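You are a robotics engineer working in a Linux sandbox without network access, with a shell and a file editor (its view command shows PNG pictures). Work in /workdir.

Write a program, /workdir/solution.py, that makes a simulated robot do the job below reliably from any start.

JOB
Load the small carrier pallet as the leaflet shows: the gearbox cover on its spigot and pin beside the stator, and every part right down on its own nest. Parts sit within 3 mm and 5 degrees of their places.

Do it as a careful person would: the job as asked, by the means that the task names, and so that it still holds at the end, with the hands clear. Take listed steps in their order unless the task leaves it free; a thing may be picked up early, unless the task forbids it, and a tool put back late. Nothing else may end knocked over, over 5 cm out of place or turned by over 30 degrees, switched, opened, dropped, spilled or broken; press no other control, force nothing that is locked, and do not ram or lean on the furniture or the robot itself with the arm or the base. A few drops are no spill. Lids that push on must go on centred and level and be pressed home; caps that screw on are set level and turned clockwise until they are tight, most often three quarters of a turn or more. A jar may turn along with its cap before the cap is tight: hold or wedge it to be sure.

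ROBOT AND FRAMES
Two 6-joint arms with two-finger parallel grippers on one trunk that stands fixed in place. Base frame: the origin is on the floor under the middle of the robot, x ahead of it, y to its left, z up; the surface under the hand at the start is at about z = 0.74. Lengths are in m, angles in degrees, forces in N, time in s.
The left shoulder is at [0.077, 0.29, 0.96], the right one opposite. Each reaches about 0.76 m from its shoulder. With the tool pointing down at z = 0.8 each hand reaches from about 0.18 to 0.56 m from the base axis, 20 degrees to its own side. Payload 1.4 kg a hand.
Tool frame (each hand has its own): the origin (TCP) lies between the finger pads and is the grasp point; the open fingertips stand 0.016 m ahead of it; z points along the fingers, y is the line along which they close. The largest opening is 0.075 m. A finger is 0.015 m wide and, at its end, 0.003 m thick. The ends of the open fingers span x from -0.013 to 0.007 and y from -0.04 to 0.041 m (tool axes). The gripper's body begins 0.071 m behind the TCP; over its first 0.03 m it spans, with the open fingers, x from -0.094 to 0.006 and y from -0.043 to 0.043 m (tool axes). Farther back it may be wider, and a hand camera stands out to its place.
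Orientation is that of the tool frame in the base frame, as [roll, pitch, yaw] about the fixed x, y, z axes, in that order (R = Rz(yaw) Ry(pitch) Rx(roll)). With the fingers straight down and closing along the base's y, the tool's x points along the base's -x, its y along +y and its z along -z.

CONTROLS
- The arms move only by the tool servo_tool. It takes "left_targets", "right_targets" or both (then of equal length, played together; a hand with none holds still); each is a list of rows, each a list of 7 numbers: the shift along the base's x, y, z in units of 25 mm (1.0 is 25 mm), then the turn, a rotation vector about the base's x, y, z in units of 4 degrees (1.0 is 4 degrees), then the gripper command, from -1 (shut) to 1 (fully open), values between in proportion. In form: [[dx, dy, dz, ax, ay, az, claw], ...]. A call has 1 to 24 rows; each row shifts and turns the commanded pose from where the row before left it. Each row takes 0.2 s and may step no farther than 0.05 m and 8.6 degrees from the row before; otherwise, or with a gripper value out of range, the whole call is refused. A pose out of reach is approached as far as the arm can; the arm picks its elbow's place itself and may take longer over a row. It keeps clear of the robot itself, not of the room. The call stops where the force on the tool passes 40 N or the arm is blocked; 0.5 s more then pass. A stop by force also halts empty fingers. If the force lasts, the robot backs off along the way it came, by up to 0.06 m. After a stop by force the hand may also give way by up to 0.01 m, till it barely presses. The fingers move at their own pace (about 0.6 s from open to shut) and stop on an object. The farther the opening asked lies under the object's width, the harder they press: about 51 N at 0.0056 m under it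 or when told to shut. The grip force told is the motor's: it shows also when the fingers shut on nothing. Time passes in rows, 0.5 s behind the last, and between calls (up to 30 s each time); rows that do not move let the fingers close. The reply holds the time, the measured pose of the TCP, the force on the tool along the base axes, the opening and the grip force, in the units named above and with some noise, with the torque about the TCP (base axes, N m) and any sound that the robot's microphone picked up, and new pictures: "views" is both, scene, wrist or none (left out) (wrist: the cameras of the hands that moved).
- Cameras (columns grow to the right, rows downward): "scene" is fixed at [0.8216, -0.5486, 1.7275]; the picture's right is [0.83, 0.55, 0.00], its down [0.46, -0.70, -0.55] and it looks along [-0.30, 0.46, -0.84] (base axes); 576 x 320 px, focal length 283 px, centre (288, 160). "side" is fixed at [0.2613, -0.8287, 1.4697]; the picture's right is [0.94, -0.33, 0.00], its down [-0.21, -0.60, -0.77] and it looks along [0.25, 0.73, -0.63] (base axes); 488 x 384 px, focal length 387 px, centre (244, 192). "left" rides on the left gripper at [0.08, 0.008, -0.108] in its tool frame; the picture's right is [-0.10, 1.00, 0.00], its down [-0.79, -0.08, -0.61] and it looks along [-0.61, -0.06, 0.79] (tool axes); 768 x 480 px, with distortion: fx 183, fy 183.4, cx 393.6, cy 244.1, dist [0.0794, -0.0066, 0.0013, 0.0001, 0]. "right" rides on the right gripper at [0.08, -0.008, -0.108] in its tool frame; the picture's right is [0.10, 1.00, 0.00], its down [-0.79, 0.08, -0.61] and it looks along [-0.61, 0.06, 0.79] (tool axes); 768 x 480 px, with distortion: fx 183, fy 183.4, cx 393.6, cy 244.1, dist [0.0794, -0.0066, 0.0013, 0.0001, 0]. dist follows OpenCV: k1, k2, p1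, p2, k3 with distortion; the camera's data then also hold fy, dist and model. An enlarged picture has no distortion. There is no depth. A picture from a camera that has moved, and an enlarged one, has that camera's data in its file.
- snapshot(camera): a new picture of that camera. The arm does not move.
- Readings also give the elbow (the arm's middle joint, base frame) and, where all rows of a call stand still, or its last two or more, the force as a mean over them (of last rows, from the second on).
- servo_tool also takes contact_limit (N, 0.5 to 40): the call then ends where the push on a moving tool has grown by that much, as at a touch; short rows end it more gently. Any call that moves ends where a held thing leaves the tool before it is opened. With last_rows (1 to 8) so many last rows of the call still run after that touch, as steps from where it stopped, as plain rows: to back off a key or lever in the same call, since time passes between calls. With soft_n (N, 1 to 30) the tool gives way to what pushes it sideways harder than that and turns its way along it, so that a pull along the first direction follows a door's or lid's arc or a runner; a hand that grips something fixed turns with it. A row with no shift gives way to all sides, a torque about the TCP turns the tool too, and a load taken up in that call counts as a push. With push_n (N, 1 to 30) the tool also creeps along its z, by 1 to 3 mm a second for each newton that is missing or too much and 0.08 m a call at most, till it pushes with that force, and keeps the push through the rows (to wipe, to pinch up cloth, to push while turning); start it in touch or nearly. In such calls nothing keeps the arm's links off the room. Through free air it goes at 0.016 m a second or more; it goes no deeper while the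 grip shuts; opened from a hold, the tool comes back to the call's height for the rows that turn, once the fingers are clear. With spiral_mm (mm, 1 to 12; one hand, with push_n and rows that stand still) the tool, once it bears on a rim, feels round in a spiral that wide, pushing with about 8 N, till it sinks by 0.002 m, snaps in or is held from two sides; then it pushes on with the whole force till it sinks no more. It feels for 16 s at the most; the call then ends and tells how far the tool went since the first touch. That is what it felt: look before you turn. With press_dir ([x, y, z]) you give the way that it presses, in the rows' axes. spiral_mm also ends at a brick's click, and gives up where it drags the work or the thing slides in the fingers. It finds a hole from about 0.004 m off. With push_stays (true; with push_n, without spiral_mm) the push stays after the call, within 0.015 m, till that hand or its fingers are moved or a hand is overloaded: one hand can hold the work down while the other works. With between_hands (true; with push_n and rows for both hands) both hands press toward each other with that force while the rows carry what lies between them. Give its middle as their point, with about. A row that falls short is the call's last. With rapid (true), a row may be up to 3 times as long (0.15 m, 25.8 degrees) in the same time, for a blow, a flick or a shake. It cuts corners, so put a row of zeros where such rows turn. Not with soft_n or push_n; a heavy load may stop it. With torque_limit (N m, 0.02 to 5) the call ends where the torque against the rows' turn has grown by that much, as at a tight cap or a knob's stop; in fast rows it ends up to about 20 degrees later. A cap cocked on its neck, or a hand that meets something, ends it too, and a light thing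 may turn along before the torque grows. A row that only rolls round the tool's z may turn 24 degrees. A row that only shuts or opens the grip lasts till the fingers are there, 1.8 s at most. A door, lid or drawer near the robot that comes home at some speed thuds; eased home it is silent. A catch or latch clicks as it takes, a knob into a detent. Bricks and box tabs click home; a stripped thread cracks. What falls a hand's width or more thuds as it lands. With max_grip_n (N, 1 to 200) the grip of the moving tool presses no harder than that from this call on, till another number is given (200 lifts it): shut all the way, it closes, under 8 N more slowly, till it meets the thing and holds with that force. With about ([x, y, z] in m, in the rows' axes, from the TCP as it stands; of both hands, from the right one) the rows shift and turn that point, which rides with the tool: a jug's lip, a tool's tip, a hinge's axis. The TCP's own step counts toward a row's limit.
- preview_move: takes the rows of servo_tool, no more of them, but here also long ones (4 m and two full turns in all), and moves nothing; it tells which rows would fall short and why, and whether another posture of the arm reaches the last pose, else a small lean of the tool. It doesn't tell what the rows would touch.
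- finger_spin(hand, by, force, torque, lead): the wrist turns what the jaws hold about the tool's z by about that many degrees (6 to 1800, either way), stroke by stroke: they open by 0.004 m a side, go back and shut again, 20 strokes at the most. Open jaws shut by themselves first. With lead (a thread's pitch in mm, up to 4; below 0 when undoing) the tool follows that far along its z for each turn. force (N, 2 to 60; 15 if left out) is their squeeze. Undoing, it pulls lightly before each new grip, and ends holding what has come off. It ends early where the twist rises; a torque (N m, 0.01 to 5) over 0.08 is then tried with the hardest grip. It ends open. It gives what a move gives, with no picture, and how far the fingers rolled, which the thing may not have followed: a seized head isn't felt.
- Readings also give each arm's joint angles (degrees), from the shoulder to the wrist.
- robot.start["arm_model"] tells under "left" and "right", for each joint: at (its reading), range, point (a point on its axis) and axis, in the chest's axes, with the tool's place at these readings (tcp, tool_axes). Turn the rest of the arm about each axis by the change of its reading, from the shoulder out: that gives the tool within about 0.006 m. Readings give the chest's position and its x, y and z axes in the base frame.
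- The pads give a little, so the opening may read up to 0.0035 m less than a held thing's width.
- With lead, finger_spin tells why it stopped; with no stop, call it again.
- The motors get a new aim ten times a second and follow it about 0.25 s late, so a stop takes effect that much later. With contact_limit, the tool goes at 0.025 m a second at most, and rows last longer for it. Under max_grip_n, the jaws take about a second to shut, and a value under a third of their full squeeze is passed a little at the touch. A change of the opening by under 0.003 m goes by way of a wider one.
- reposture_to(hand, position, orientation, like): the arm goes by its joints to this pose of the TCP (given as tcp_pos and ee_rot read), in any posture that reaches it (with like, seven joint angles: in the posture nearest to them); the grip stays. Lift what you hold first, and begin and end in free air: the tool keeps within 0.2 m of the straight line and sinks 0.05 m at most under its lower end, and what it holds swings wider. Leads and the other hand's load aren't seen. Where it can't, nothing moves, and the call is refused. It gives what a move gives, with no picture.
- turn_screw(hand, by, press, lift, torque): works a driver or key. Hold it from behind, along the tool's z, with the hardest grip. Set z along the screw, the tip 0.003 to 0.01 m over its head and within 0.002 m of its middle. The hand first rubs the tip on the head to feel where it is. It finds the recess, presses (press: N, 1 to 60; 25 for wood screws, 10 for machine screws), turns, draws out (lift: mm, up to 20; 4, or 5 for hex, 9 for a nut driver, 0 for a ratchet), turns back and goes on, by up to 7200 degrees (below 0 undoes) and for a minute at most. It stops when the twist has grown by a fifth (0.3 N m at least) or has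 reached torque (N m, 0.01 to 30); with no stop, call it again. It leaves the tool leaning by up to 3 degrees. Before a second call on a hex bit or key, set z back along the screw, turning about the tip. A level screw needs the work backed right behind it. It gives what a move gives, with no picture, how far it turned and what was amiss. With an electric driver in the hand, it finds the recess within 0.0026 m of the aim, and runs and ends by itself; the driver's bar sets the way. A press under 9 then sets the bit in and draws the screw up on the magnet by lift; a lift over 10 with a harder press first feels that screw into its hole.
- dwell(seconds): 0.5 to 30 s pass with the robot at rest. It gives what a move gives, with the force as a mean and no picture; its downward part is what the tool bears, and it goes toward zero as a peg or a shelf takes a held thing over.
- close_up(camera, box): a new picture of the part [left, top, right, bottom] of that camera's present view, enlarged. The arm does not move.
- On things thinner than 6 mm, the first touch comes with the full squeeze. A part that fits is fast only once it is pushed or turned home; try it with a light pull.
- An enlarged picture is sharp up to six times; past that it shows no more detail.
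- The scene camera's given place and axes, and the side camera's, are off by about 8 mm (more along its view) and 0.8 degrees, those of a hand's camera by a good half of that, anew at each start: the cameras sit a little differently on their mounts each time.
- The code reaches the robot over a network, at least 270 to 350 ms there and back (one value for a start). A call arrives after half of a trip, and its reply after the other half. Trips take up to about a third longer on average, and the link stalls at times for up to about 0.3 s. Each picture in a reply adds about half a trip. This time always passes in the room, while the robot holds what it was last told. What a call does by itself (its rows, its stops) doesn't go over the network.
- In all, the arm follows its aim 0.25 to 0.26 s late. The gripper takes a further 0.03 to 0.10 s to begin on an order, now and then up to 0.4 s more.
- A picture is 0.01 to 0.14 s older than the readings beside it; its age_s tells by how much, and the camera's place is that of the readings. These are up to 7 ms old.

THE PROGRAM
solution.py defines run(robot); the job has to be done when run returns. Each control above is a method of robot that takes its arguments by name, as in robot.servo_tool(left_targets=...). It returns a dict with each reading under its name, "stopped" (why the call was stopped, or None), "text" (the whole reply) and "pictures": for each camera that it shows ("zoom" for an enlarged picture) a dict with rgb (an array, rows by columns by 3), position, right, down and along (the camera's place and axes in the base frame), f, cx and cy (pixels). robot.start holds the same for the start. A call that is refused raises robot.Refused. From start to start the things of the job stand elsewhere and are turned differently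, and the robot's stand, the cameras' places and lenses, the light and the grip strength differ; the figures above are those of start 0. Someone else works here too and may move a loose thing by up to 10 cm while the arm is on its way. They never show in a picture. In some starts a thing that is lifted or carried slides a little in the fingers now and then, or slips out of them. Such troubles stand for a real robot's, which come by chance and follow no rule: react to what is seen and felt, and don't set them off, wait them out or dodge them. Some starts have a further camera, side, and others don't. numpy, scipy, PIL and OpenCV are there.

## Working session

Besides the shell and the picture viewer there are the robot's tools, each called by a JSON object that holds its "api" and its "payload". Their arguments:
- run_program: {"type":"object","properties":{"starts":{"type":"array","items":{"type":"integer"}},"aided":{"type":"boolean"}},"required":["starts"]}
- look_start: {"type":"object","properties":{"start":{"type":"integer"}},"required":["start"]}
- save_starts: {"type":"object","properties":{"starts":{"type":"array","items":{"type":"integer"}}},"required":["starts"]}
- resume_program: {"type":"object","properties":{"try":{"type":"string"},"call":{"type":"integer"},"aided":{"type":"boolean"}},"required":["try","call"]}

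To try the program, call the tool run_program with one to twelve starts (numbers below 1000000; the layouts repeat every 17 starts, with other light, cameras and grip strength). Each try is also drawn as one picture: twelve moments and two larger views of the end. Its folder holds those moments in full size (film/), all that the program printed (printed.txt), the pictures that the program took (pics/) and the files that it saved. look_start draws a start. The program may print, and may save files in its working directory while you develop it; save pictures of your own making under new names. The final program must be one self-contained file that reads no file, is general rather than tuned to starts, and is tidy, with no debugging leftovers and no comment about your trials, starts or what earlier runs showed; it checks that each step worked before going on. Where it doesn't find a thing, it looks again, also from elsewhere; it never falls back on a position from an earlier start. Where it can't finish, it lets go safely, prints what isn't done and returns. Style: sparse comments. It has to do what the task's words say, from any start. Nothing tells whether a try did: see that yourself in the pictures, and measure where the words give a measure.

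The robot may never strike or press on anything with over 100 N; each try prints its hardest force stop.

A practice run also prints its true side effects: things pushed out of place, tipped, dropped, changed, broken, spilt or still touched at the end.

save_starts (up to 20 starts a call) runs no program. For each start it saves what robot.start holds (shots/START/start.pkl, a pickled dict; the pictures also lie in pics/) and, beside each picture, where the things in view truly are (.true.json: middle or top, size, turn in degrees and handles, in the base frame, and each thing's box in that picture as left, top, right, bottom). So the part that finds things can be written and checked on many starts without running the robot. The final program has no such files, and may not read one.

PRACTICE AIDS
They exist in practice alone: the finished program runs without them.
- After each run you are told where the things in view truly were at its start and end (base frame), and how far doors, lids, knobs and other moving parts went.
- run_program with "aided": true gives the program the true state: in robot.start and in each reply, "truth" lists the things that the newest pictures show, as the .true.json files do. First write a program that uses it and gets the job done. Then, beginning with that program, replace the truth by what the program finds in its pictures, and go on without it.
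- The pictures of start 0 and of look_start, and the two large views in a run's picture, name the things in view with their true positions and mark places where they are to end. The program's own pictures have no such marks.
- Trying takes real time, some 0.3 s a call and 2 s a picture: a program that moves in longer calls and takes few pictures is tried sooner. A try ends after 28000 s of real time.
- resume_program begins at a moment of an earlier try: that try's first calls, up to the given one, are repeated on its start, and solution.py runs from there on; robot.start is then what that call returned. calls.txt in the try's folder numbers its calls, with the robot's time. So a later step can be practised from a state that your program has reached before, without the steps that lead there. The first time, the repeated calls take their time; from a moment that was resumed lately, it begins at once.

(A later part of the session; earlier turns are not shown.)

```bash
cd /workdir; cat src/a_geom.py src/b_shape.py src/c_models.py
```

```text
from collections import namedtuple
from contextlib import suppress

import cv2
import numpy as np
from scipy.spatial.transform import Rotation

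MM = 0.001
DEG = np.pi / 180
TABLE = 0.74
UP = np.array([0.0, 0.0, 1.0])


# ---------------------------------------------------------------- geometry

def rot(vector):
    return cv2.Rodrigues(np.asarray(vector, float))[0]


def rotvec(R):
    return Rotation.from_matrix(R).as_rotvec()


def rx(a):
    return rot([a, 0, 0])


def ry(a):
    return rot([0, a, 0])


def rz(a):
    return rot([0, 0, a])


def pose(R=np.eye(3), p=(0, 0, 0)):
    T = np.eye(4)
    T[:3, :3], T[:3, 3] = R, p
    return T


def inv(T):
    return pose(T[:3, :3].T, -T[:3, :3].T @ T[:3, 3])


def apply(T, points):
    return np.asarray(points) @ T[:3, :3].T + T[:3, 3]


def shifted(T, shift):
    return pose(T[:3, :3], T[:3, 3] + shift)


def nudged(T, step):
    return pose(rot(step[3:6]) @ T[:3, :3], T[:3, 3] + step[:3])


def difference(A, B):
    """The step (shift, turn) that takes pose B to pose A."""
    return np.r_[A[:3, 3] - B[:3, 3], rotvec(A[:3, :3] @ B[:3, :3].T)]


def norm(v):
    return np.linalg.norm(v, axis=-1)


def unit(v):
    return v / (norm(v)[..., None] + 1e-12)


def wrap(a, period=2 * np.pi):
    return (a + period / 2) % period - period / 2


def heading(a):
    return np.array([np.cos(a), np.sin(a), 0])


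def bearing_of(v):
    return np.arctan2(v[1], v[0])


def yaw_of(T):
    return np.arctan2(T[1, 0] - T[0, 1], T[0, 0] + T[1, 1])


def tilt_of(T):
    return np.arccos(np.clip(T[2, 2], -1, 1))


# -------------------------------------------------------------- kinematics

SHOULDER_OUT, UPPER_ARM, FOREARM, ELBOW_BEND = 0.02, 0.264, np.hypot(0.245, 0.06), np.arctan2(0.06, 0.245)
WRIST, FLANGE_TO_TCP = 0.074, np.array([0.044, 0, 0.1663])
Q_MIN = np.array([-148, -88, 22, -88, -88, -118]) * DEG
Q_MAX = np.array([148, 118, 175, 88, 88, 118]) * DEG
STRAIGHTEST = 36 * DEG  # With a straighter elbow the arm gets hard to steer.


def shoulder(side):
    return np.array([0.06, 0.3 if side == "left" else -0.3, 0.96])


def frames(side, q):
    """The six joint frames and the tool frame."""
    steps = [(rz(q[0]), shoulder(side)), (ry(q[1]), [SHOULDER_OUT, 0, 0]), (ry(q[2]), [0, 0, UPPER_ARM]),
             (ry(q[3]), [-0.06, 0, 0.245]), (rx(q[4]), [0, 0, WRIST]), (rz(q[5]), [0, 0, 0]),
             (np.eye(3), FLANGE_TO_TCP)]
    chain = [np.eye(4)]
    for step in steps:
        chain.append(chain[-1] @ pose(*step))
    return chain[1:]


def forward(side, q):
    return frames(side, q)[-1]


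def jacobian(side, q, point=(0, 0, 0)):
    chain = frames(side, q)
    axes = np.array([F[:3, k] for F, k in zip(chain, (2, 1, 1, 1, 0, 2))])
    levers = apply(chain[-1], point) - np.array([F[:3, 3] for F in chain[:6]])
    return np.vstack([np.cross(axes, levers).T, axes.T])


def weight_torques(side, q):
    """The torques that the links' weights put on the joints."""
    chain = frames(side, q)[:6]
    masses = np.array([0, 1.3, 1.0, 0.45, 0.37, 0.7])
    middles = np.array([apply(F, c) for F, c in zip(chain, np.c_[[0, 0, -0.05, 0, 0, 0], np.zeros(6), [0, 0.13, 0.12, 0.05, 0.03, 0.08]])])
    moments = np.array([masses[j:] @ (middles[j:] - chain[j][:3, 3]) for j in range(6)])
    axes = np.array([F[:3, k] for F, k in zip(chain, (2, 1, 1, 1, 0, 2))])
    return 9.81 * (moments[:, 0] * axes[:, 1] - moments[:, 1] * axes[:, 0])


def inverse(side, T):
    """Joint angles of one or many tool poses; out of reach, the elbow comes out straight."""
    x, y, z = np.moveaxis(T[..., :3, 3] - T[..., :3, :3] @ FLANGE_TO_TCP - shoulder(side), -1, 0)
    q0 = np.arctan2(y, x)
    c, s = np.cos(q0)[..., None], np.sin(q0)[..., None]
    ahead, across = c * T[..., 0, :] + s * T[..., 1, :], c * T[..., 1, :] - s * T[..., 0, :]
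    pitch = np.arctan2(ahead[..., 2], T[..., 2, 2]) % (2 * np.pi)
    q4, q5 = -np.arcsin(np.clip(across[..., 2], -1, 1)), np.arctan2(across[..., 0], across[..., 1])
    out, up = np.hypot(x, y) - SHOULDER_OUT - WRIST * np.sin(pitch), z - WRIST * np.cos(pitch)
    c = (out ** 2 + up ** 2 - UPPER_ARM ** 2 - FOREARM ** 2) / (2 * UPPER_ARM * FOREARM)
    bend = np.arccos(np.clip(c, -1, 1))
    q1 = np.arctan2(out, up) - np.arctan2(FOREARM * np.sin(bend), UPPER_ARM + FOREARM * np.cos(bend))
    q2 = bend + ELBOW_BEND
    return np.stack([q0, q1, q2, pitch - q1 - q2, q4, q5], -1)


def tool_axes(yaw, tilt=0.0):
    """Fingers closing level, pointing down but for a tilt toward the yaw's heading."""
    return rz(yaw) @ ry(np.pi - tilt)


# ------------------------------------------------------------------ shapes

class Shape:
    """The edges of a thing and the solids that hide them; built in mm, kept in m."""

    def __init__(self, spacing=2.5):
        self.spacing = spacing
        self.points, self.tangents = np.zeros((0, 3)), np.zeros((0, 3))
        self.sides, self.drums, self.boxes = np.zeros((0, 4)), np.zeros((0, 6)), np.zeros((0, 6))

    def _edge(self, points, tangents):
        self.points = np.vstack([self.points, points * MM])
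        self.tangents = np.vstack([self.tangents, tangents])
        return self

    def ring(self, r, z, at=(0, 0), arc=(0, 360)):
        share = (arc[1] - arc[0]) / 360
        n = int(np.ceil(share * np.clip(2 * np.pi * r / self.spacing, 10, 72)))
        a = (arc[0] + (np.arange(n) + 0.5) / n * share * 360) * DEG
        c, s = np.cos(a), np.sin(a)
        return self._edge(np.c_[at[0] + r * c, at[1] + r * s, 0 * a + z], np.c_[-s, c, 0 * a])

    def path(self, corners, sparse=1):
        corners = np.array(corners, float)
        for a, b in zip(corners, corners[1:]):
            n = max(int(norm(b - a) / self.spacing / sparse), 1)
            self._edge(a + np.outer((np.arange(n) + 0.5) / n, b - a), np.tile(unit(b - a), (n, 1)))
        return self

    def solid(self, r, z0, z1, at=(0, 0), bore=0):
        self.drums = np.vstack([self.drums, np.array([*at, z0, z1, r, bore]) * MM])
        return self

    def wall(self, r, z0, z1, at=(0, 0)):
        n = max(int((z1 - z0) / self.spacing), 1)
        for z in z0 + (np.arange(n) + 0.5) / n * (z1 - z0):
            self.sides = np.vstack([self.sides, np.array([[*at, z, r], [*at, z, -r]]) * MM])
        return self

    def drum(self, r, z0, z1, at=(0, 0), bore=0, chamfer=0):
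        self.solid(r, z0, z1 - chamfer, at, bore).wall(r, z0, z1 - chamfer, at).ring(r, z0, at).ring(r, z1 - chamfer, at)
        if chamfer:
            self.solid(r - chamfer, z0, z1, at).ring(r - chamfer, z1, at)
        return self.ring(bore, z1, at) if bore else self

    def box(self, x0, x1, y0, y1, z0, z1):
        self.boxes = np.vstack([self.boxes, np.array([x0, y0, z0, x1, y1, z1]) * MM])
        return self

    def block(self, x0, x1, y0, y1, z0, z1):
        top = [(x0, y0, z1), (x1, y0, z1), (x1, y1, z1), (x0, y1, z1), (x0, y0, z1)]
        return self.box(x0, x1, y0, y1, z0, z1).path(top, sparse=3)

    def hides(self, points, eye, skin=-0.3 * MM):
        """Which points lie behind the solids, seen from the eye (all in the shape's frame)."""
        ray = (eye - points + 1e-9)[:, None, :]
        hidden = np.zeros(len(points), bool)
        if len(self.drums):
            D = self.drums
            za, zb = [(z - points[:, 2:]) / ray[..., 2] for z in (D[:, 2] - skin, D[:, 3] + skin)]
            t0, t1 = np.maximum(np.minimum(za, zb), 0), np.minimum(np.maximum(za, zb), 1)
            off, run = points[:, None, :2] - D[:, :2], ray[..., :2]
            a, b, c = (run * run).sum(-1), (off * run).sum(-1), (off * off).sum(-1)
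            near, first, last = [a * t * t + 2 * b * t + c for t in (np.clip(-b / a, t0, t1), t0, t1)]
            in_bore = (D[:, 5] > 0) & (np.maximum(first, last) < (D[:, 5] - skin) ** 2)
            hidden |= ((t1 > t0) & (near < (D[:, 4] + skin) ** 2) & ~in_bore).any(1)
        if len(self.boxes):
            ta, tb = [(c - points[:, None]) / ray for c in (self.boxes[:, :3] - skin, self.boxes[:, 3:] + skin)]
            hidden |= (np.maximum(np.minimum(ta, tb).max(-1), 0) < np.minimum(np.maximum(ta, tb).min(-1), 1)).any(1)
        return hidden

    def distance(self, points):
        """How far points lie outside the solids."""
        P, D, B = points[:, None], self.drums, self.boxes
        out = np.hypot(P[..., 0] - D[:, 0], P[..., 1] - D[:, 1]) - D[:, 4]
        over = np.maximum(P[..., 2] - D[:, 3], D[:, 2] - P[..., 2])
        gaps = [norm(np.maximum(g, 0)) + np.minimum(g.max(-1), 0)
                for g in (np.stack([out, over], -1), np.maximum(B[:, :3] - P, P - B[:, 3:]))]
        return np.hstack(gaps).min(1)

    def skin(self):
        """Points on the outside of the drums, as spheres without a radius."""
        points = np.array([[x, y, z] + r * heading(a) for x, y, z0, z1, r, _ in self.drums for z in (z0, z1)
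                           for a in np.linspace(0, 2 * np.pi, int(np.clip(r / 0.002, 3, 18)), endpoint=False)])
        return np.pad(points[self.distance(points) > -1e-4], ((0, 0), (0, 1)))

    def edges(self, eye):
        """All edge points and their tangents, with the drums' silhouettes as seen from the eye."""
        r, to_eye = self.sides[:, 3:], eye[:2] - self.sides[:, :2]
        lean = np.minimum(abs(r) / norm(to_eye)[:, None], 1)
        way = unit(to_eye)
        rim = self.sides[:, :2] + abs(r) * lean * way + r * np.sqrt(1 - lean ** 2) * way[:, ::-1] * [-1, 1]
        return (np.vstack([self.points, np.c_[rim, self.sides[:, 2]]]),
                np.vstack([self.tangents, np.tile(UP, (len(rim), 1))]))


# ------------------------------------------------------------------ models

PLATE, RAIL, PLATE_HALF = 22.7, 16.5, np.array([144.7, 188.6])
# Nests in mm: place, pad radius, pad top, spigot radius (a cup's bore), spigot top, chamfer.
NESTS = {"cover": ((68.7, 105.05), 23.8, 37.9, 9.55, 53.4, 3), "stator": ((68.7, -104.9), 47.8, 27.1, 28.4, 38.5, 3),
         "rotor": ((-83, -69.95), 17.9, 41.7, 8.1, 0, 0), "gear": ((-51, 8.1), 15.9, 29.9, 7.43, 46.4, 2),
         "shield": ((-75, 118.1), 25.8, 33.9, 6.9, 46.45, 2), "wide bearing": ((-49.1, -147.9), 14.9, 30, 9.96, 41.45, 2),
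         "narrow bearing": ((-113, -147.95), 11.9, 30.1, 7.46, 39.4, 2), "pinion": ((-114.9, 8.1), 15.9, 37.7, 6.1, 0, 0),
         "pin": ((44.05, 7), 8.7, 38, 2.15, 47.5, 2)}
RAILS = [(-109.8, 109.8, 191, 206.7), (-109.8, 109.8, -206.7, -191), (145.7, 159.5, -60.4, 60.4), (-159.5, -145.7, -60.4, 60.4)]


def pallet_shape():
    s = Shape(3).block(*np.outer(PLATE_HALF, [-1, 1]).ravel(), 0, PLATE)
    for at, pad, seat, radius, top, chamfer in NESTS.values():
        s.drum(pad, PLATE, seat, at, bore=0 if top else radius)
        if top:
            s.drum(radius, seat, top, at, chamfer=chamfer)
    for at in (125.35, 125.66), (26.1, 147.8):
        s.drum(6.8, PLATE, 37.8, at)
    for rail in RAILS:
        s.block(*rail, 0, RAIL)
    for a in -1, 1:
        for b in -1, 0, 1:
            s.drum(3.56, PLATE, 26.3, (b * 133.4, a * 178.2))
        for b in -1, 1:
            s.drum(3.56, RAIL, 20, (b * 84.5, a * 198.7)).drum(3.56, RAIL, 20, (a * 152, b * 40))
    return s


def lugged_rim(s, radius, z, lugs, tip, half):
    """A round rim with pointed lugs, which are listed counter-clockwise."""
    angles = np.unwrap([np.arctan2(y, x) for x, y in lugs + lugs[:1]]) / DEG
    for lug, a, b in zip(np.array(lugs), angles, angles[1:]):
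        ends = []
        for way in -1, 1:
            foot = radius * heading((a + way * half) * DEG)[:2]
            turn = bearing_of(foot - lug) - way * np.arccos(tip / norm(foot - lug))
            s.path([(*foot, z), (*(lug + tip * heading(turn)[:2]), z)])
            ends.append(a + wrap(turn - a * DEG) / DEG)
        s.ring(tip, z, lug, ends).ring(radius, z, arc=(a + half, b - half))


def cover_shape():
    s = Shape().solid(59, 0, 18).solid(40, 0, 25).solid(28, 0, 18, (-22, -75)).solid(24, 0, 18, (0, -82))
    s.solid(24, 0, 18, (-34, -45)).drum(19.9, 29.5, 45, bore=16.2).ring(4.2, 24.4, (-24.4, -97.5))
    for at in [(64.7, -6.9), (51.2, -40.2), (29.4, -108.6), (-25, -107.1), (-54.8, -84.7), (-61, -26.5), (-59.8, 26.7),
               (-36.5, 54.2), (-2.3, 65.3), (32.7, 56.5), (57.4, 30.6)]:
        s.drum(5.3, 0.7, 18.4, at, bore=1.8)
    s.ring(10, 23.5, (5.4, -79.3), (-85, 95)).ring(10, 23.5, (-28.8, -81.4), (95, 275))
    for y in -10, 10:
        s.path([(5.4, y - 79.3, 23.5), (-28.8, y - 81.4, 23.5)])
    return s.path([(-20, 20.4, 31.2), (-56.1, 20.4, 31.2), (-56.1, -17.8, 31.2), (-20, -17.8, 31.2)])


STATOR_LUGS = [(52.0, -42.7), (32.2, 57.3), (-49.3, 37.6), (-46.1, -56.2)]


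def stator_shape():
    s = Shape().solid(52, 0, 40, bore=29).solid(55.2, 37.6, 41.2, bore=29).solid(40, 41, 44, bore=29).ring(43.6, 41.2).ring(52.6, 2.6)
    for z in 37.6, 41.2:
        lugged_rim(s, 55.5, z, STATOR_LUGS, 4.4, 14.3)
    for lug in np.array(STATOR_LUGS):
        s.solid(4, 37.6, 41.2, lug).solid(7.5, 37.6, 41.2, lug * (0.5 + 26 / norm(lug)))
        for z in 37.5, 38.5, 39.5:
            s.wall(4.4, z, z + 1.8, lug)
    for z in 11.2, 20.1, 29:
        s.ring(54.1, z).ring(54.1, z - 1.3).solid(53.5, z - 1.2, z - 0.2).wall(52.6, z + 1, z + 6.5)
    for a in np.arange(6) * 60 - 4.4:
        s.ring(47.8, 41.2, arc=(a + 11, a + 49)).ring(50.7, 41.2, arc=(a + 11, a + 49))
    return s.wall(52.6, 3, 8.5)


def shield_shape():
    s = Shape().solid(50.1, 0, 15).drum(14.8, 14.1, 32, bore=7.5).ring(42.3, 15.5)
    lugs = [(57.2, -15.7), (27.4, 47.1), (-34.2, 48.6), (-54.2, 7.4), (-34.3, -48.8), (31.7, -44.8)]
    lugged_rim(s, 50.6, 15.5, lugs, 4.1, 11.1)
    lugged_rim(s, 50.4, 3.3, lugs, 4.1, 11.1)
    for lug in np.array(lugs):
        s.ring(3.5, 16.3, lug).solid(3.7, 0, 15.2, lug).solid(7, 0, 15.2, lug * (1 - 6 / norm(lug)))
    return s


def rotor_shape():
    return Shape(2).drum(8, 1, 22.4).drum(27, 22.4, 55.5).solid(11.5, 55.5, 63.5).drum(6, 63.5, 84, chamfer=1)


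def gear_shape():
    return Shape(2).solid(29, 0, 10).ring(25.4, 11.7).drum(15, 12.4, 26, bore=8.5, chamfer=0.5)


def pinion_shape():
    s = Shape(1.5).drum(6, 1, 13.7).drum(8.5, 13.7, 18).solid(14.5, 19.5, 31).wall(15.5, 20.5, 31).solid(11.3, 18, 33.2)
    for a in np.arange(7) * 2 * np.pi / 7:
        s.path([15.5 * heading(a) + z * UP for z in (20.5, 31)])
    return s.ring(11.3, 33.2).drum(6.95, 33.2, 60, chamfer=1)


def bearing_shape(radius, height, seal, bore):
    s = Shape(2).drum(radius, 0.8, height, bore=bore, chamfer=0.8)
    return s.ring(seal[0], height - 0.35).ring(seal[1], height)


FINGER = np.array([[8.2, 21.3, -50], [8, 6.4, -13.6], [7.7, 1.75, 14], [6.5, 1.5, 15.7], [5.8, -0.1, 16.1], [-8, -0.2, 15],
                   [-48.1, 1.8, -32]])


def fingers_shape(width):
    s = Shape(2)
    for side in -1, 1:
        s.path((FINGER + [0, width / 2 / MM, 0]) * [1, side, 1])
    return s


def rack_shape():
    s = Shape(1).block(-16.2, 16.2, -55.1, 55.1, 0, 24.7).block(-16, 16, -70.5, 70.5, 0, 4.5)
    s.ring(8.6, 24.7, (0, 38.7)).ring(6.6, 24.7, (0, -38.7))
    return s.drum(3.6, 4.5, 8, (0, -64.3)).drum(3.6, 4.5, 8, (0, 64.3))


def leaflet_shape():
    s = Shape(5).path([(152, 215, 265), (0, 215, 2), (0, -215, 2), (152, -215, 265), (152, 215, 265)])
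    for step in range(8):
        s.box(step * 19 - 4, 193, -218, 218, 0, 20 + step * 35)
    return s


def trunk_shape():
    """The robot's beam and shoulders, with the margin that it keeps from itself."""
    return Shape(50).block(-150, 165, -460, 460, 0, 915).block(-150, 130, -370, 370, 0, 1000)


class Thing:
    """T is its pose where known, `period` the turn after which it looks the same, `usual` how well it matches."""

    red = 0

    def __init__(self, name, shape, period=0, usual=0.65):
        self.name, self.shape, self.period, self.usual, self.T = name, shape, period * DEG, usual, None
        self.height = shape.points[:, 2].max()
        self.core = shape.boxes[0, 3] if len(shape.boxes) else shape.drums[:, 4].max()
        self.tall, self.middle = self.height > 2 * self.core, UP * self.height / 2

    def stance(self, R):
        """Its pose when it rests over the origin, turned like this."""
        D = self.shape.drums
        lowest = min(0, *[(D[:, [0, 1, end]] @ R[2] - D[:, 4] * norm(R[2, :2])).min() for end in (2, 3)])
        return pose(R, [*(-R[:2, 2] * self.height / 2), -lowest])

    def stances(self, tilt):
        return [self.stance(rot(heading(way * DEG) * tilt * DEG) @ rz(yaw))
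                for way in range(0, 360, 10 if tilt > 45 else 45 if tilt else 360)
                for yaw in np.arange(0, self.period or DEG, (8 if tilt else 5) * DEG)]


class Part(Thing):
    """Grips are (distance from the axis, the fingers' lowest height, width); all lengths are given in mm."""

    def __init__(self, name, step, shape, grips, weight, period=0, stem=0, red=0, bore=0, middle=(0, 0), usual=0.65):
        super().__init__(name, shape, period, usual)
        at, _, seat, _, top, _ = NESTS[name]
        self.step, self.grips, self.weight = step, np.array(grips) * MM, weight
        self.stem, self.red, self.bore = stem * MM, red * MM, bore * MM
        self.nest = pose(p=np.array([*at, seat - stem]) * MM)
        self.entry = (stem or top - seat) * MM
        self.middle[:2] = np.array(middle) * MM
        self.lost_at = None

    def lose(self):
        if self.T is not None:
            self.T, self.lost_at = None, self.T[:3, 3]


def kit():
    """The parts with their steps on the leaflet."""
    walls = [(42.5, 24, 26), (-42.5, 24, 26)]
    return [Part("cover", 2, cover_shape(), [(0, 34.5, 40)], 2.5, period=360, bore=16, middle=(-3, -20), usual=0.49),
            Part("stator", 2, stator_shape(), walls, 4.5, period=360, bore=29),
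            Part("rotor", 3, rotor_shape(), [(0, 32, 54), (0, 67, 12)], 3.5, stem=17.7),
            Part("gear", 3, gear_shape(), [(0, 15, 30)], 1.5),
            Part("shield", 3, shield_shape(), [(0, 20, 30)], 1.2, period=360, usual=0.56),
            Part("wide bearing", 4, bearing_shape(23.4, 14, (14.3, 19.5), 11), [(0, 3, 47)], 1, red=17),
            Part("narrow bearing", 4, bearing_shape(17.4, 11, (10.7, 14.5), 8.5), [(0, 2.5, 35)], 0.5, red=12.6),
            Part("pinion", 4, pinion_shape(), [(0, 39, 14), (0, 18, 29)], 0.8, stem=13.7, usual=0.6)]
```

```bash
cd /workdir; cat src/d_view.py src/e_arm.py src/f_find.py
```

```text
# ---------------------------------------------------------------- pictures

def camera_pose(picture):
    U, _, V = np.linalg.svd(np.c_[picture["right"], picture["down"], picture["along"]])
    return pose(U @ V, picture["position"])


def pixels(picture, T, points):
    """Where points show in a camera's whole, perhaps distorted picture."""
    P = apply(inv(T), points)
    xy = P[..., :2] / np.maximum(P[..., 2:], 0.01)
    k1, k2 = picture.get("dist", (0, 0))[:2]
    r2 = np.minimum((xy * xy).sum(-1, keepdims=True), 6)
    return xy * (1 + k1 * r2 + k2 * r2 * r2) * picture["f"] + [picture["cx"], picture["cy"]]


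def spread(shift, turn):
    """A pose covariance from standard deviations in mm and degrees."""
    return np.diag(np.r_[np.broadcast_to(shift, 3) * MM, np.broadcast_to(turn, 3) * DEG] ** 2)


def carried(cov, lever):
    """A pose covariance, told about a point that lies `lever` from its own."""
    A = np.eye(6)
    A[:3, 3:] = np.cross(np.eye(3), lever).T
    return A @ cov @ A.T


def lookup(image, uv):
    uv = np.asarray(uv, np.float32)
    flat = uv.reshape(-1, 2)
    padded = np.zeros((len(flat) // 1024 + 1) * 2048, np.float32)
    padded[:flat.size] = flat.ravel()
    values = cv2.remap(image, padded.reshape(-1, 1024, 2), None, cv2.INTER_LINEAR)
    return values.reshape((-1,) + image.shape[2:])[:len(flat)].reshape(uv.shape[:-1] + image.shape[2:])


class Fit:
    """A pose found in a picture; `match` is the share of the `count` visible edge points that lie on edges."""

    def __init__(self, T, cov, match=0.0, count=0):
        self.T, self.cov, self.match, self.count = T, cov, match, count


class View:
    """A picture without distortion, its camera pose and its edges."""

    def __init__(self, picture, T=None):
        self.T = camera_pose(picture) if T is None else T
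        self.f, self.centre = picture["f"], np.array([picture["cx"], picture["cy"]]) - 0.5
        self.rgb = np.asarray(picture["rgb"], np.float32)
        self.size = np.array(self.rgb.shape[1::-1])
        self.free = np.zeros(self.rgb.shape[:2], np.float32)
        self.free[3:-3, 3:-3] = 1
        self.others = []
        r, g, b = cv2.split(np.log(self.rgb + 25))
        self.tone = cv2.merge([cv2.GaussianBlur(c, None, s) for c, s in
                               (((r + g + b) / 3, 0.8), (1.3 * (r - b), 1.2), (1.3 * (2 * g - r - b), 1.2))])
        self.gx, self.gy = [cv2.Sobel(self.tone, -1, k, 1 - k) / 8 for k in (1, 0)]
        power = (self.gx ** 2 + self.gy ** 2).sum(-1)
        self.faint = max(2.2 * np.sqrt(np.percentile(power[::3, ::3], 35)), 0.012)
        self.grain = cv2.merge([(self.gx ** 2 - self.gy ** 2).sum(-1), 2 * (self.gx * self.gy).sum(-1)])
        self.grain /= (cv2.dilate(power, np.ones((3, 3))) + 2 * self.faint ** 2)[..., None]
        self.busy = cv2.morphologyEx((power > (2 * self.faint) ** 2).astype(np.float32), cv2.MORPH_CLOSE, np.ones((7, 7)))
        self.cast = np.median((r - g)[::4, ::4])
        self.blurred = {}

    def project(self, points):
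        P = (points - self.T[:3, 3]) @ self.T[:3, :3]
        return P[..., :2] / np.maximum(P[..., 2:], 1e-3) * self.f + self.centre

    def scale(self, point):
        """Pixels per metre at a point."""
        return self.f / max((point - self.T[:3, 3]) @ self.T[:3, 2], 0.03)

    def cover(self, corners, margin):
        """Leaves the hull of these corners out of all fits."""
        pairs = np.array([a + (b - a) * t for a in corners for b in corners for t in (0, 0.25, 0.5)])
        pairs = pairs[(pairs - self.T[:3, 3]) @ self.T[:3, 2] > 0.02]
        hull = cv2.convexHull(self.project(pairs).round().astype(np.int32))
        cv2.fillConvexPoly(self.free, hull, 0)
        cv2.polylines(self.free, [hull], True, 0, int(2 * margin * self.scale(corners.mean(0))) + 3)

    def outline(self, shape, T, cut=True):
        """A shape's visible edge points, with their pixels and their normals in the picture."""
        eye = apply(inv(T), self.T[:3, 3])
        points, tangents = shape.edges(eye)
        keep = ~shape.hides(points, eye)
        points, tangents = apply(T, points), tangents @ T[:3, :3].T
        uv = self.project(points)
        # Edges that fall on one another count once.
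        cells = np.floor(uv / (0.45 * shape.spacing * MM * self.scale(T[:3, 3]))) @ [1, 1j]
        keep[keep] = np.isin(range(keep.sum()), np.unique(cells[keep], return_index=True)[1])
        if cut:
            keep &= lookup(self.free, uv) > 0.5
            for other, at in self.others:
                if other is not shape:
                    back = inv(at)
                    keep[keep] = ~other.hides(apply(back, points[keep]), apply(back, self.T[:3, 3]))
        along = unit(self.project(points + tangents * 1e-4) - uv)
        self.kept = keep  # DEV
        return points[keep], uv[keep], along[keep, ::-1] * [1, -1]

    def grain_at(self, uv, normals, blur):
        """How well edges of these normals agree with the picture at these pixels."""
        level = max(int(round(2 * np.log2(max(blur, 0.1)))), 0)
        if level not in self.blurred:
            sigma = 2 ** (level / 2)
            self.blurred[level] = cv2.GaussianBlur(self.grain * self.free[..., None], None, sigma) * np.hypot(sigma, 1)
        c, s = np.moveaxis(lookup(self.blurred[level], uv), -1, 0)
        nx, ny = normals[..., 0], normals[..., 1]
        return np.minimum(c * (nx * nx - ny * ny) + s * 2 * nx * ny, 0.8)

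    def motion(self, points, origin):
        """The pixels' derivatives by a pose step about the origin: points x 2 x 6."""
        R = self.T[:3, :3]
        P = (points - self.T[:3, 3]) @ R
        by_shift = (R.T[:2] - (P[:, :2] / P[:, 2:])[..., None] * R.T[2]) * (self.f / P[:, 2, None, None])
        return np.concatenate([by_shift, np.cross((points - origin)[:, None], by_shift)], -1)

    def peaks(self, uv, normals, reach):
        """The strongest edges across each edge point: their offsets in pixels and their weights."""
        s = np.arange(-reach - 1, reach + 2)
        at = uv[:, None] + s[:, None] * normals[:, None]
        gx, gy = lookup(self.gx, at), lookup(self.gy, at)
        across = ((gx * normals[:, :1, None] + gy * normals[:, 1:, None]) ** 2).sum(-1)
        aligned = across / ((gx * gx + gy * gy).sum(-1) + 1e-9)
        g = np.sqrt(across)
        a, b, c = g[:, :-2], g[:, 1:-1], g[:, 2:]
        weight = ((b > a) & (b >= c)) * b ** 3 / (b ** 3 + (1.3 * self.faint) ** 3) * aligned[:, 1:-1] ** 3
        weight *= lookup(self.free, at)[:, 1:-1]
        offset = s[1:-1] + np.clip(0.5 * (c - a) / np.maximum(2 * b - a - c, 1e-9), -0.5, 0.5)
        best = np.argsort(-weight * b, 1)[:, :5]
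        return np.take_along_axis(offset, best, 1), np.take_along_axis(weight, best, 1)

    def refine(self, shape, T, cov, start=None, reach=8):
        """Pulls a shape onto the picture's edges; T and cov are what is known beforehand."""
        fit, known = Fit(T if start is None else start, cov), np.linalg.inv(cov)
        while True:
            points, uv, normals = self.outline(shape, fit.T)
            if len(points) < 12:
                return Fit(T, cov)
            J = np.einsum("ni,nij->nj", normals, self.motion(points, fit.T[:3, 3]))
            offset, weight = self.peaks(uv, normals, int(reach) + 1)
            pull, step = known @ difference(T, fit.T), np.zeros(6)
            for sigma in np.geomspace(reach / 2, max(reach / 5, 0.7), 6):
                like = weight * np.exp(-0.5 * ((offset - (J @ step)[:, None]) / sigma) ** 2)
                share = like / (like.sum(1, keepdims=True) + 0.3) / (1.5 * sigma) ** 2
                H = (J.T * share.sum(1)) @ J + known
                step = np.linalg.solve(H, J.T @ (share * offset).sum(1) + pull)
            miss = offset - (J @ step)[:, None]
            match = (weight * np.exp(-0.5 * (miss / 1.2) ** 2)).max(1).mean()
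            fit = Fit(nudged(fit.T, step), np.linalg.inv(H), match, len(points))
            if reach <= 2.5:
                return fit
            reach = max(reach * 0.6, 2.5)

    def search(self, shape, T, cov, tries=3):
        """Finds a shape anywhere within what cov allows, by sliding it over the picture first."""
        points, uv, normals = self.outline(shape, T)
        if len(points) < 12:
            return Fit(T, cov)
        thin = slice(None, None, len(points) // 300 + 1)
        M = self.motion(points[thin], T[:3, 3])
        _, sizes, ways = np.linalg.svd(M.reshape(-1, 6) @ np.linalg.cholesky(cov) / np.sqrt(len(M)), full_matrices=False)
        pitch = np.clip(np.sqrt(sizes[0] * sizes[1]) / 7, 1.5, 4)
        pitch = max(pitch, (sizes[:3].prod() / 30) ** (1 / 3))
        counts = (2.8 * sizes[:3] / pitch / [1, 1, 1.5]).astype(int)
        grid = np.stack(np.meshgrid(*[np.linspace(-2.8, 2.8, 2 * n + 1) * (n > 0) for n in counts]), -1).reshape(-1, 3)
        grid = grid[norm(grid) < 3.3]
        steps = grid @ ways[:3] @ np.linalg.cholesky(cov).T
        moved = uv[thin] + np.einsum("nij,kj->kni", M, steps, optimize=True)
        score = self.grain_at(moved, normals[thin], pitch * 0.7).mean(1) - 0.002 * norm(grid) ** 2
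        fits, top = [], score.max()
        while len(fits) < tries and score.max() >= top - 0.35 * abs(top):
            k = score.argmax()
            fits.append(self.refine(shape, T, cov, nudged(T, steps[k]), max(2 * pitch, min(2 * sizes[3], 12), 5)))
            score[norm((grid - grid[k]) * sizes[:3]) < 3 * pitch] = -9
        return max(fits, key=lambda fit: fit.match)


# --------------------------------------------------------------------- arms

WIDEST = 75 * MM
STIFFNESS = np.array([80, 80, 80, 10, 10, 10.0])
DRAG = np.array([0.6, 0.25, 0.65, 1.1, 1.1, 0.8]) * DEG
SAG = np.array([0, 0.25, 0.25, 0, 0, 0]) * DEG
KICKS = np.array([-0.1, 0.7, 0.3, 0.4, 0.5, 0.6]) * DEG
PLAY = 0.18 * DEG
BODY = np.array([[x, y, z] for x in (-94, 6) for y in (-50, 50) for z in (-71, -101)]) * MM


class Hitch(Exception):
    """A step did not go as planned."""


class Stuck(Hitch):
    """Trying the same step again would not help."""


class Arm:
    """One arm, with a running estimate of how its true pose differs from its readings."""

    def __init__(self, robot, side):
        self.robot, self.side = robot, side
        self.lens, self.q = robot.start["pictures"][side], np.zeros(6)
        self.read(robot.start)
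        self.aim, self.adrift, self.opening, self.load = self.motors, False, WIDEST, None
        self.given_mount = inv(forward(side, self.motors)) @ camera_pose(self.lens)
        # Joint offsets, flex per torque, the shoulder's pose, the camera's mount.
        self.x = np.r_[np.zeros(6), np.array([0.15, -0.3, 0.7, 1.1]) * DEG, np.zeros(12)]
        self.P = np.diag(np.r_[np.array([2, 3, 3, 3, 2, 2, 0.2, 0.3, 0.8, 0.8]) * DEG, np.array([15, 15, 6]) * MM,
                               np.array([0.7, 1, 1.5]) * DEG, np.full(3, 4 * MM), np.full(3, 0.4 * DEG)] ** 2)
        self.kicks = np.tile(KICKS, (2, 1))

    def read(self, reply):
        R = Rotation.from_euler("xyz", reply[self.side + "_ee_rot"], degrees=True).as_matrix()
        self.angles = reply[self.side + "_joint angles"]
        j, sign = np.radians(self.angles), -1 if self.side == "left" else 1
        q = np.array([sign * j[0], j[1], j[3], j[4], sign * (j[5] - np.pi / 2), sign * j[6]])
        weights = np.repeat([5.0, 1.0], 3)
        J = jacobian(self.side, q) * weights[:, None]
        miss = weights * difference(pose(R, reply[self.side + "_tcp_pos"]), forward(self.side, q))
        self.follow(q + np.linalg.solve(J.T @ J + np.eye(6), J.T @ miss))
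        self.width = reply[self.side + "_width"]

    def follow(self, motors):
        """The first joint has play, so its link trails the motor."""
        self.motors, self.q = motors, np.r_[np.clip(self.q[0], motors[0] - PLAY, motors[0] + PLAY), motors[1:]]

    # The model of the true pose.

    def torques(self, q):
        """What the load, a force at a point of the tool, puts on the joints."""
        return self.load[0] @ jacobian(self.side, q, self.load[1])[:3] if self.load else np.zeros(6)

    def bends(self, q, x):
        return x[:6] + np.r_[0, x[6:10], 0] * (weight_torques(self.side, q) + self.torques(q))

    def base(self, x):
        return nudged(pose(p=shoulder(self.side)), x[10:16]) @ pose(p=-shoulder(self.side))

    def tool(self, q=None, x=None):
        q, x = self.q if q is None else q, self.x if x is None else x
        return self.base(x) @ forward(self.side, q + self.bends(q, x))

    def mount(self, x=None):
        return nudged(self.given_mount, (self.x if x is None else x)[16:])

    def camera(self, q=None, x=None):
        return self.tool(q, x) @ self.mount(x)

    def solve(self, T):
        true = inverse(self.side, inv(self.base(self.x)) @ T)
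        return true - self.bends(true - self.bends(true, self.x), self.x)

    def posture(self, T):
        q = self.solve(T)
        q += max(STRAIGHTEST - q[2], 0) * np.array([0, -0.5, 1, -0.5, 0, 0])
        return np.clip(q, Q_MIN + 2 * DEG, Q_MAX - 2 * DEG)

    def learn(self, view, shape, T, cov, camera=None, least=0.35):
        """Finds a shape whose pose is T within cov, and corrects the model by where it shows."""
        camera = camera or (lambda x: self.camera(view.q, x))

        def slopes(x):
            now = camera(x)
            return np.array([difference(now @ inv(camera(x + e)) @ T, T) for e in np.eye(len(x)) * 1e-5]).T / 1e-5

        view.T = camera(self.x)
        J = slopes(self.x)
        cov = cov + carried(spread(0.4, 0.1), T[:3, 3] - view.T[:3, 3])
        fit = view.search(shape, T, J @ self.P @ J.T + cov)
        if fit.match < least or fit.count < 0.07 * len(shape.points):
            return Fit(T, cov, 0, fit.count)
        fit = view.refine(shape, fit.T, spread(30, 20), reach=2.5)
        seen, x = inv(view.T) @ fit.T, self.x
        for _ in range(3):
            J = slopes(x)
            gain = self.P @ J.T @ np.linalg.inv(J @ self.P @ J.T + cov + 4 * fit.cov)
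            x = self.x + gain @ (difference(camera(x) @ seen, T) + J @ (x - self.x))
        self.x, self.P = x, self.P - gain @ J @ self.P
        self.P = (self.P + self.P.T) / 2
        view.T = camera(x)
        return Fit(view.T @ seen, fit.cov, fit.match, fit.count)

    def learn_fingers(self):
        self.grip(WIDEST)
        shape = fingers_shape(self.width)
        view = self.look(apply(self.tool(), shape.points[shape.points[:, 2] > -0.03]), 0.012, masked=False)
        return self.learn(view, shape, np.eye(4), spread(0.3, 0.2), self.mount)

    def look(self, points=None, margin=0.01, masked=True):
        """An enlarged picture from the hand's camera, of these points or else of all before the fingers."""
        centre = np.array([self.lens["cx"], self.lens["cy"]])
        low, high = centre + [-225, -230], centre + [225, 55]
        if points is not None:
            around = np.asarray(points)[:, None] + np.vstack([np.eye(3), -np.eye(3)]) * margin
            uv = pixels(self.lens, self.camera(), around.reshape(-1, 3))
            low = np.clip(uv.min(0), centre + [-300, -240], centre + [170, 60])
            high = np.clip(uv.max(0), np.maximum(low + [70, 45], centre + [-170, -170]), centre + [300, 130])
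        picture = self.robot.close_up(camera=self.side, box=[int(v) for v in (*low, *high)])["pictures"]["zoom"]
        miss = difference(camera_pose(picture) @ inv(self.given_mount), forward(self.side, self.motors))
        J = jacobian(self.side, self.q)
        self.follow(self.motors + np.linalg.solve(J.T @ J + 1e-4 * np.eye(6), J.T @ miss))
        view = View(picture, self.camera())
        view.q, view.picture = self.q, picture
        if masked:
            finger = np.vstack([FINGER, [[-8, 3.5, 15], [-75, 0, -62], [-75, 22, -62], [8, 24, -66], [8, 0, -66]]]) * MM
            for corners in BODY, *[(finger + [0, self.width / 2, 0]) * [1, side, 1] for side in (-1, 1)]:
                view.cover(apply(self.tool(), corners), 1.2 * MM)
        return view

    # Moving.

    def resting(self, q):
        """The aim at which the joints' springs just carry a posture."""
        return q - SAG - self.torques(q) / STIFFNESS

    def drag(self, q):
        """How far friction keeps the joints behind their aims."""
        return DRAG + np.array([0, 0.135, 0.135, 0.25, 0.25, 0]) * DEG * abs(weight_torques(self.side, q) + self.torques(q))

    def anchor(self):
        """Rows are only steps, so after a stop the aim is set outright, which is refused near things."""
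        aim = np.clip(self.resting(self.motors), Q_MIN, Q_MAX)
        T = forward(self.side, aim)
        with suppress(self.robot.Refused):
            self.read(self.robot.reposture_to(hand=self.side, position=T[:3, 3].tolist(), like=list(self.angles),
                                              orientation=Rotation.from_matrix(T[:3, :3]).as_euler("xyz", True).tolist()))
            self.aim, self.adrift = aim, False
        if self.adrift: print("  adrift")  # DEV

    def rows(self, aims):
        poses = [forward(self.side, q) for q in aims]
        return np.array([difference(b, a) for a, b in zip(poses, poses[1:])]) / np.repeat([0.025, 4 * DEG], 3)

    def play(self, aims):
        """Sends joint aims as rows; tells whether they all ran."""
        if self.adrift:
            self.anchor()
        path, claw = [self.aim], min(2 * self.opening / WIDEST - 1, 1)
        for q in np.clip(aims, Q_MIN, Q_MAX):
            length = norm(self.rows([path[-1], q]).reshape(2, 3)).max()
            path += list(np.linspace(path[-1], q, int(length / 5.5) + 2)[1:])
        for first in range(0, len(path) - 1, 24):
            batch = path[first:first + 25]
            reply = self.robot.servo_tool(**{self.side + "_targets": [[*row, claw] for row in self.rows(batch).tolist()]}, rapid=True)
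            self.read(reply)
            stopped = bool(reply["stopped"]) or "out of reach" in reply["text"]
            if stopped: print("STOP", reply["stopped"], self.q / DEG)  # DEV
            self.aim = self.motors if stopped else batch[-1]
            self.adrift |= stopped
            if self.load and not self.opening and self.width < 2 * MM:
                raise Hitch("it slipped out of the fingers")
            if stopped:
                return False
        return True

    def glide(self, corners, pace):
        """Moves through joint postures, aiming past them by what friction and the load take."""
        path = [self.q]
        for q in corners:
            step = difference(forward(self.side, q), forward(self.side, path[-1]))
            n = int(max(norm(step[:3]), 0.25 * norm(step[3:]), 0.3 * abs(q - path[-1]).max()) / pace) + 1
            path += list(np.linspace(path[-1], q, n + 1)[1:])
        path = np.array(path[:-1] + [0.3 * path[-2] + 0.7 * path[-1], path[-1]])
        way = np.diff(path, axis=0)
        way = np.clip(way / (0.05 * abs(way).max(1, keepdims=True) + 1e-9), -1, [1, 0.65, 0.75, 1, 1, 1])
        self.P[range(6), range(6)] += (0.07 * DEG) ** 2
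        aims = [self.resting(q) + self.drag(q) * lead for q, lead in zip(path[1:], way)]
        for first in range(0, len(aims), 21):
            batch = aims[first:first + 21]
            if not self.play(batch + 2 * batch[-1:] + [self.resting(path[first + len(batch)])]):
                return False
        return True

    def slide(self, T, pace=0.008):
        """Moves the tool in a straight line."""
        start = self.tool()
        step = difference(T, start)
        shares = np.linspace(0, 1, int(norm(step[:3]) / 0.025) + 2)[1:]
        return self.glide([self.posture(nudged(start, step * share)) for share in shares], pace)

    def settle(self, T, point=(0, 0, 0), within=(0.7, 0.7, 1.5, 1, 1, 1), tries=18):
        """Taps the joints until a point of the tool is within so many mm and degrees of where T has it."""
        scale = np.array(within) * np.repeat([MM, DEG], 3)
        ease = np.array([0.2, 0.4, 0.25, 0.6, 0.6, 0.8]) * DEG * 4
        gain, stops = np.array([0.15, 0.45, 0.45, 0.45, 0.45, 0.45]) * DEG, 0
        for n in range(tries + 1):
            miss = difference(T @ pose(p=point), self.tool() @ pose(p=point)) / scale
            if abs(miss).max() < max(n / 6, 1) or n == tries:
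                if n > 7: print("  settle", n, miss * within)  # DEV
                return abs(miss).max()
            J = jacobian(self.side, self.q, point) / scale[:, None]
            step = np.linalg.solve(J.T @ J + np.diag(ease ** -2), J.T @ miss)
            step *= norm((J * step).T) > 0.35
            before, sign, which = self.q, np.sign(step), ((step > 0) * 1, range(6))
            rest = self.resting(before + step)
            edge = rest + sign * (self.drag(before) + self.kicks[which])
            tap, rest = edge + np.clip(1.5 * step, -1.5 * DEG, 1.5 * DEG), rest + 0.3 * (self.kicks[1] - self.kicks[0])
            tap[0] = rest[0] = edge[0]
            if not self.play([tap, rest]):
                self.kicks, stops = np.minimum(self.kicks, KICKS), stops + 1
                if stops > 2:
                    raise Hitch("the arm is held up")
                continue
            print("      tap", step / DEG, (self.q - before) / DEG, self.kicks[which] / DEG)  # DEV
            short = abs(step) - (self.q - before) * sign
            self.kicks[which] += abs(sign) * np.clip(short / (abs(step) + 0.1 * DEG), -1.5, 1) * gain
            self.kicks = np.clip(self.kicks, -2.5 * gain, 7 * gain)

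    def grip(self, opening):
        if opening != self.opening:
            self.opening = opening
            self.play([self.aim] * 3)


# ------------------------------------------------------------------ finding

def grid(x0, x1, y0, y1, pitch):
    x, y = np.meshgrid(np.arange(x0, x1, pitch), np.arange(y0, y1, pitch))
    return np.stack([x, y, 0 * x], -1)


def levelled(T, z=TABLE):
    return pose(rz(yaw_of(T)), [*T[:2, 3], z])


def apart(thing, A, B):
    return norm(apply(A, thing.middle) - apply(B, thing.middle))


def rails_pose(pictures):
    """Roughly where the pallet's yellow rails are, from pairs of a picture and its camera's pose."""
    pitch = 0.005
    plane = grid(-0.3, 1.2, -1.1, 1.1, pitch) + UP * (TABLE + 0.014)
    yellow = np.zeros(plane.shape[:2], np.float32)
    for picture, T in pictures:
        r, g, b = cv2.split(np.log(np.asarray(picture["rgb"], np.float32) + 10))
        mask = (np.minimum(r, g) - b > 0.5) & (abs(r - g - 0.15) < 0.3) & (r > 4.4)
        yellow += lookup(mask.astype(np.float32), pixels(picture, T, plane))
    yellow = np.sqrt(cv2.GaussianBlur(yellow, None, 2))
    best = (-1, None)
    for yaw in np.arange(-90, 90, 3) * DEG:
        x, y, _ = np.moveaxis(grid(-0.27, 0.271, -0.27, 0.271, pitch) @ rz(yaw) / MM, -1, 0)
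        rails = sum((x > a) & (x < b) & (y > c) & (y < d) for a, b, c, d in RAILS).astype(np.float32)
        rails = cv2.GaussianBlur(rails, None, 2) - cv2.GaussianBlur(rails, None, 8)
        score = cv2.filter2D(yellow, -1, rails / abs(rails).sum())
        if score.max() > best[0]:
            best = (score.max(), levelled(pose(rz(yaw), plane.reshape(-1, 3)[score.argmax()])))
    return best[1]


def looks_right(view, thing, T):
    """Whether the colours fit: a bearing's seal is red, and the other small parts are not."""
    def redness(radius, z):
        ring = np.array([radius * heading(a) + z * UP for a in np.arange(0, 360, 15) * DEG])
        uv = view.project(apply(T, ring))
        r, g, _ = np.log(lookup(view.rgb, uv)[lookup(view.free, uv) > 0.5] + 10).T
        return np.percentile(r - g, 65) - view.cast if len(r) else np.nan

    if thing.red:
        return not redness(thing.red, thing.height) < 0.38
    return thing.core > 0.04 or not redness(0.75 * thing.core, 0.6 * thing.height) > 0.5


def credit(view, thing, fit):
    """A fit's match, lessened where little of the thing shows or its colours are wrong."""
    whole = len(view.outline(thing.shape, fit.T, cut=False)[0])
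    return fit.match * min(fit.count / max(whole, 120) / 0.65, 1) * looks_right(view, thing, fit.T)


def track(view, thing, guesses):
    """The best fit round a series of guessed poses with their covariances; a good one ends the series."""
    best = Fit(*guesses[0])
    for T, cov in guesses:
        best = max(best, view.search(thing.shape, T, cov), key=lambda fit: fit.match)
        if best.match > 0.92 * thing.usual:
            break
    return best


def detect(view, thing, places, tilt):
    """The likeliest fits of a thing with about this tilt on a grid of places."""
    stances = thing.stances(tilt)
    step = 2 if len(stances) > 1 else 1
    places = places[::step, ::step].reshape(-1, 3)
    places = places[np.isfinite(places[:, 2])]
    middles = places + apply(stances[0], UP * 0.5 * thing.height)
    tops = middles + UP * (0.5 * thing.height * abs(stances[0][2, 2]) + 0.002)
    busy = cv2.blur(view.busy, (9, 9)) * view.free
    around = [0.7 * thing.core * heading(a) for a in np.arange(0, 360, 45) * DEG]
    keep = np.mean([lookup(busy, view.project(middles + off)) for off in around], 0) > (0.55 if thing.core > 0.04 else 0.2)
    keep &= norm(places - view.T[:3, 3]) < 0.6
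    for shape, T in view.others:
        keep[keep] = ~shape.hides(apply(inv(T), tops[keep]), apply(inv(T), view.T[:3, 3]))
        if thing.tall:
            keep[keep] = shape.distance(apply(inv(T), middles[keep])) > 0.5 * thing.core
    places, found = places[keep], []
    cells = np.floor(places[:, 0] / 0.08) * 1000 + np.floor(places[:, 1] / 0.08)
    for cell in np.unique(cells):
        here = places[cells == cell]
        centre = here.mean(0)
        for stance in stances:
            points, _, normals = view.outline(thing.shape, shifted(stance, centre), cut=False)
            thin = slice(None, None, len(points) // 140 + 1)
            uv = view.project(points[thin] + (here - centre)[:, None])
            score = view.grain_at(uv, normals[thin], view.scale(centre) * (2 if len(stances) > 1 else 1.2) * MM).mean(1)
            found.append((score.max(), shifted(stance, here[score.argmax()])))
    fits = []
    for _, T in sorted(found, key=lambda pair: -pair[0])[:100]:
        if len(fits) < 8 and sum(apart(thing, T, fit.T) < 0.025 for fit in fits) < 4:
            fits.append(view.refine(thing.shape, T, spread(6, 7 if tilt else (1, 1, 4)), reach=4))
            fits[-1].match = credit(view, thing, fits[-1])
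    return fits


def best_turn(view, thing, fit):
    """Tries a thing all round its axis, since lugs also match in part at wrong turns."""
    T = levelled(fit.T @ pose(p=UP * thing.height), apply(fit.T, UP * thing.height)[2] - thing.height)
    fits = [view.search(thing.shape, T @ pose(rz(a)), spread(3, (1.5, 1.5, 4)), tries=1) for a in np.arange(0, thing.period, 15 * DEG)]
    return max([fit, *fits], key=lambda fit: credit(view, thing, fit))
```

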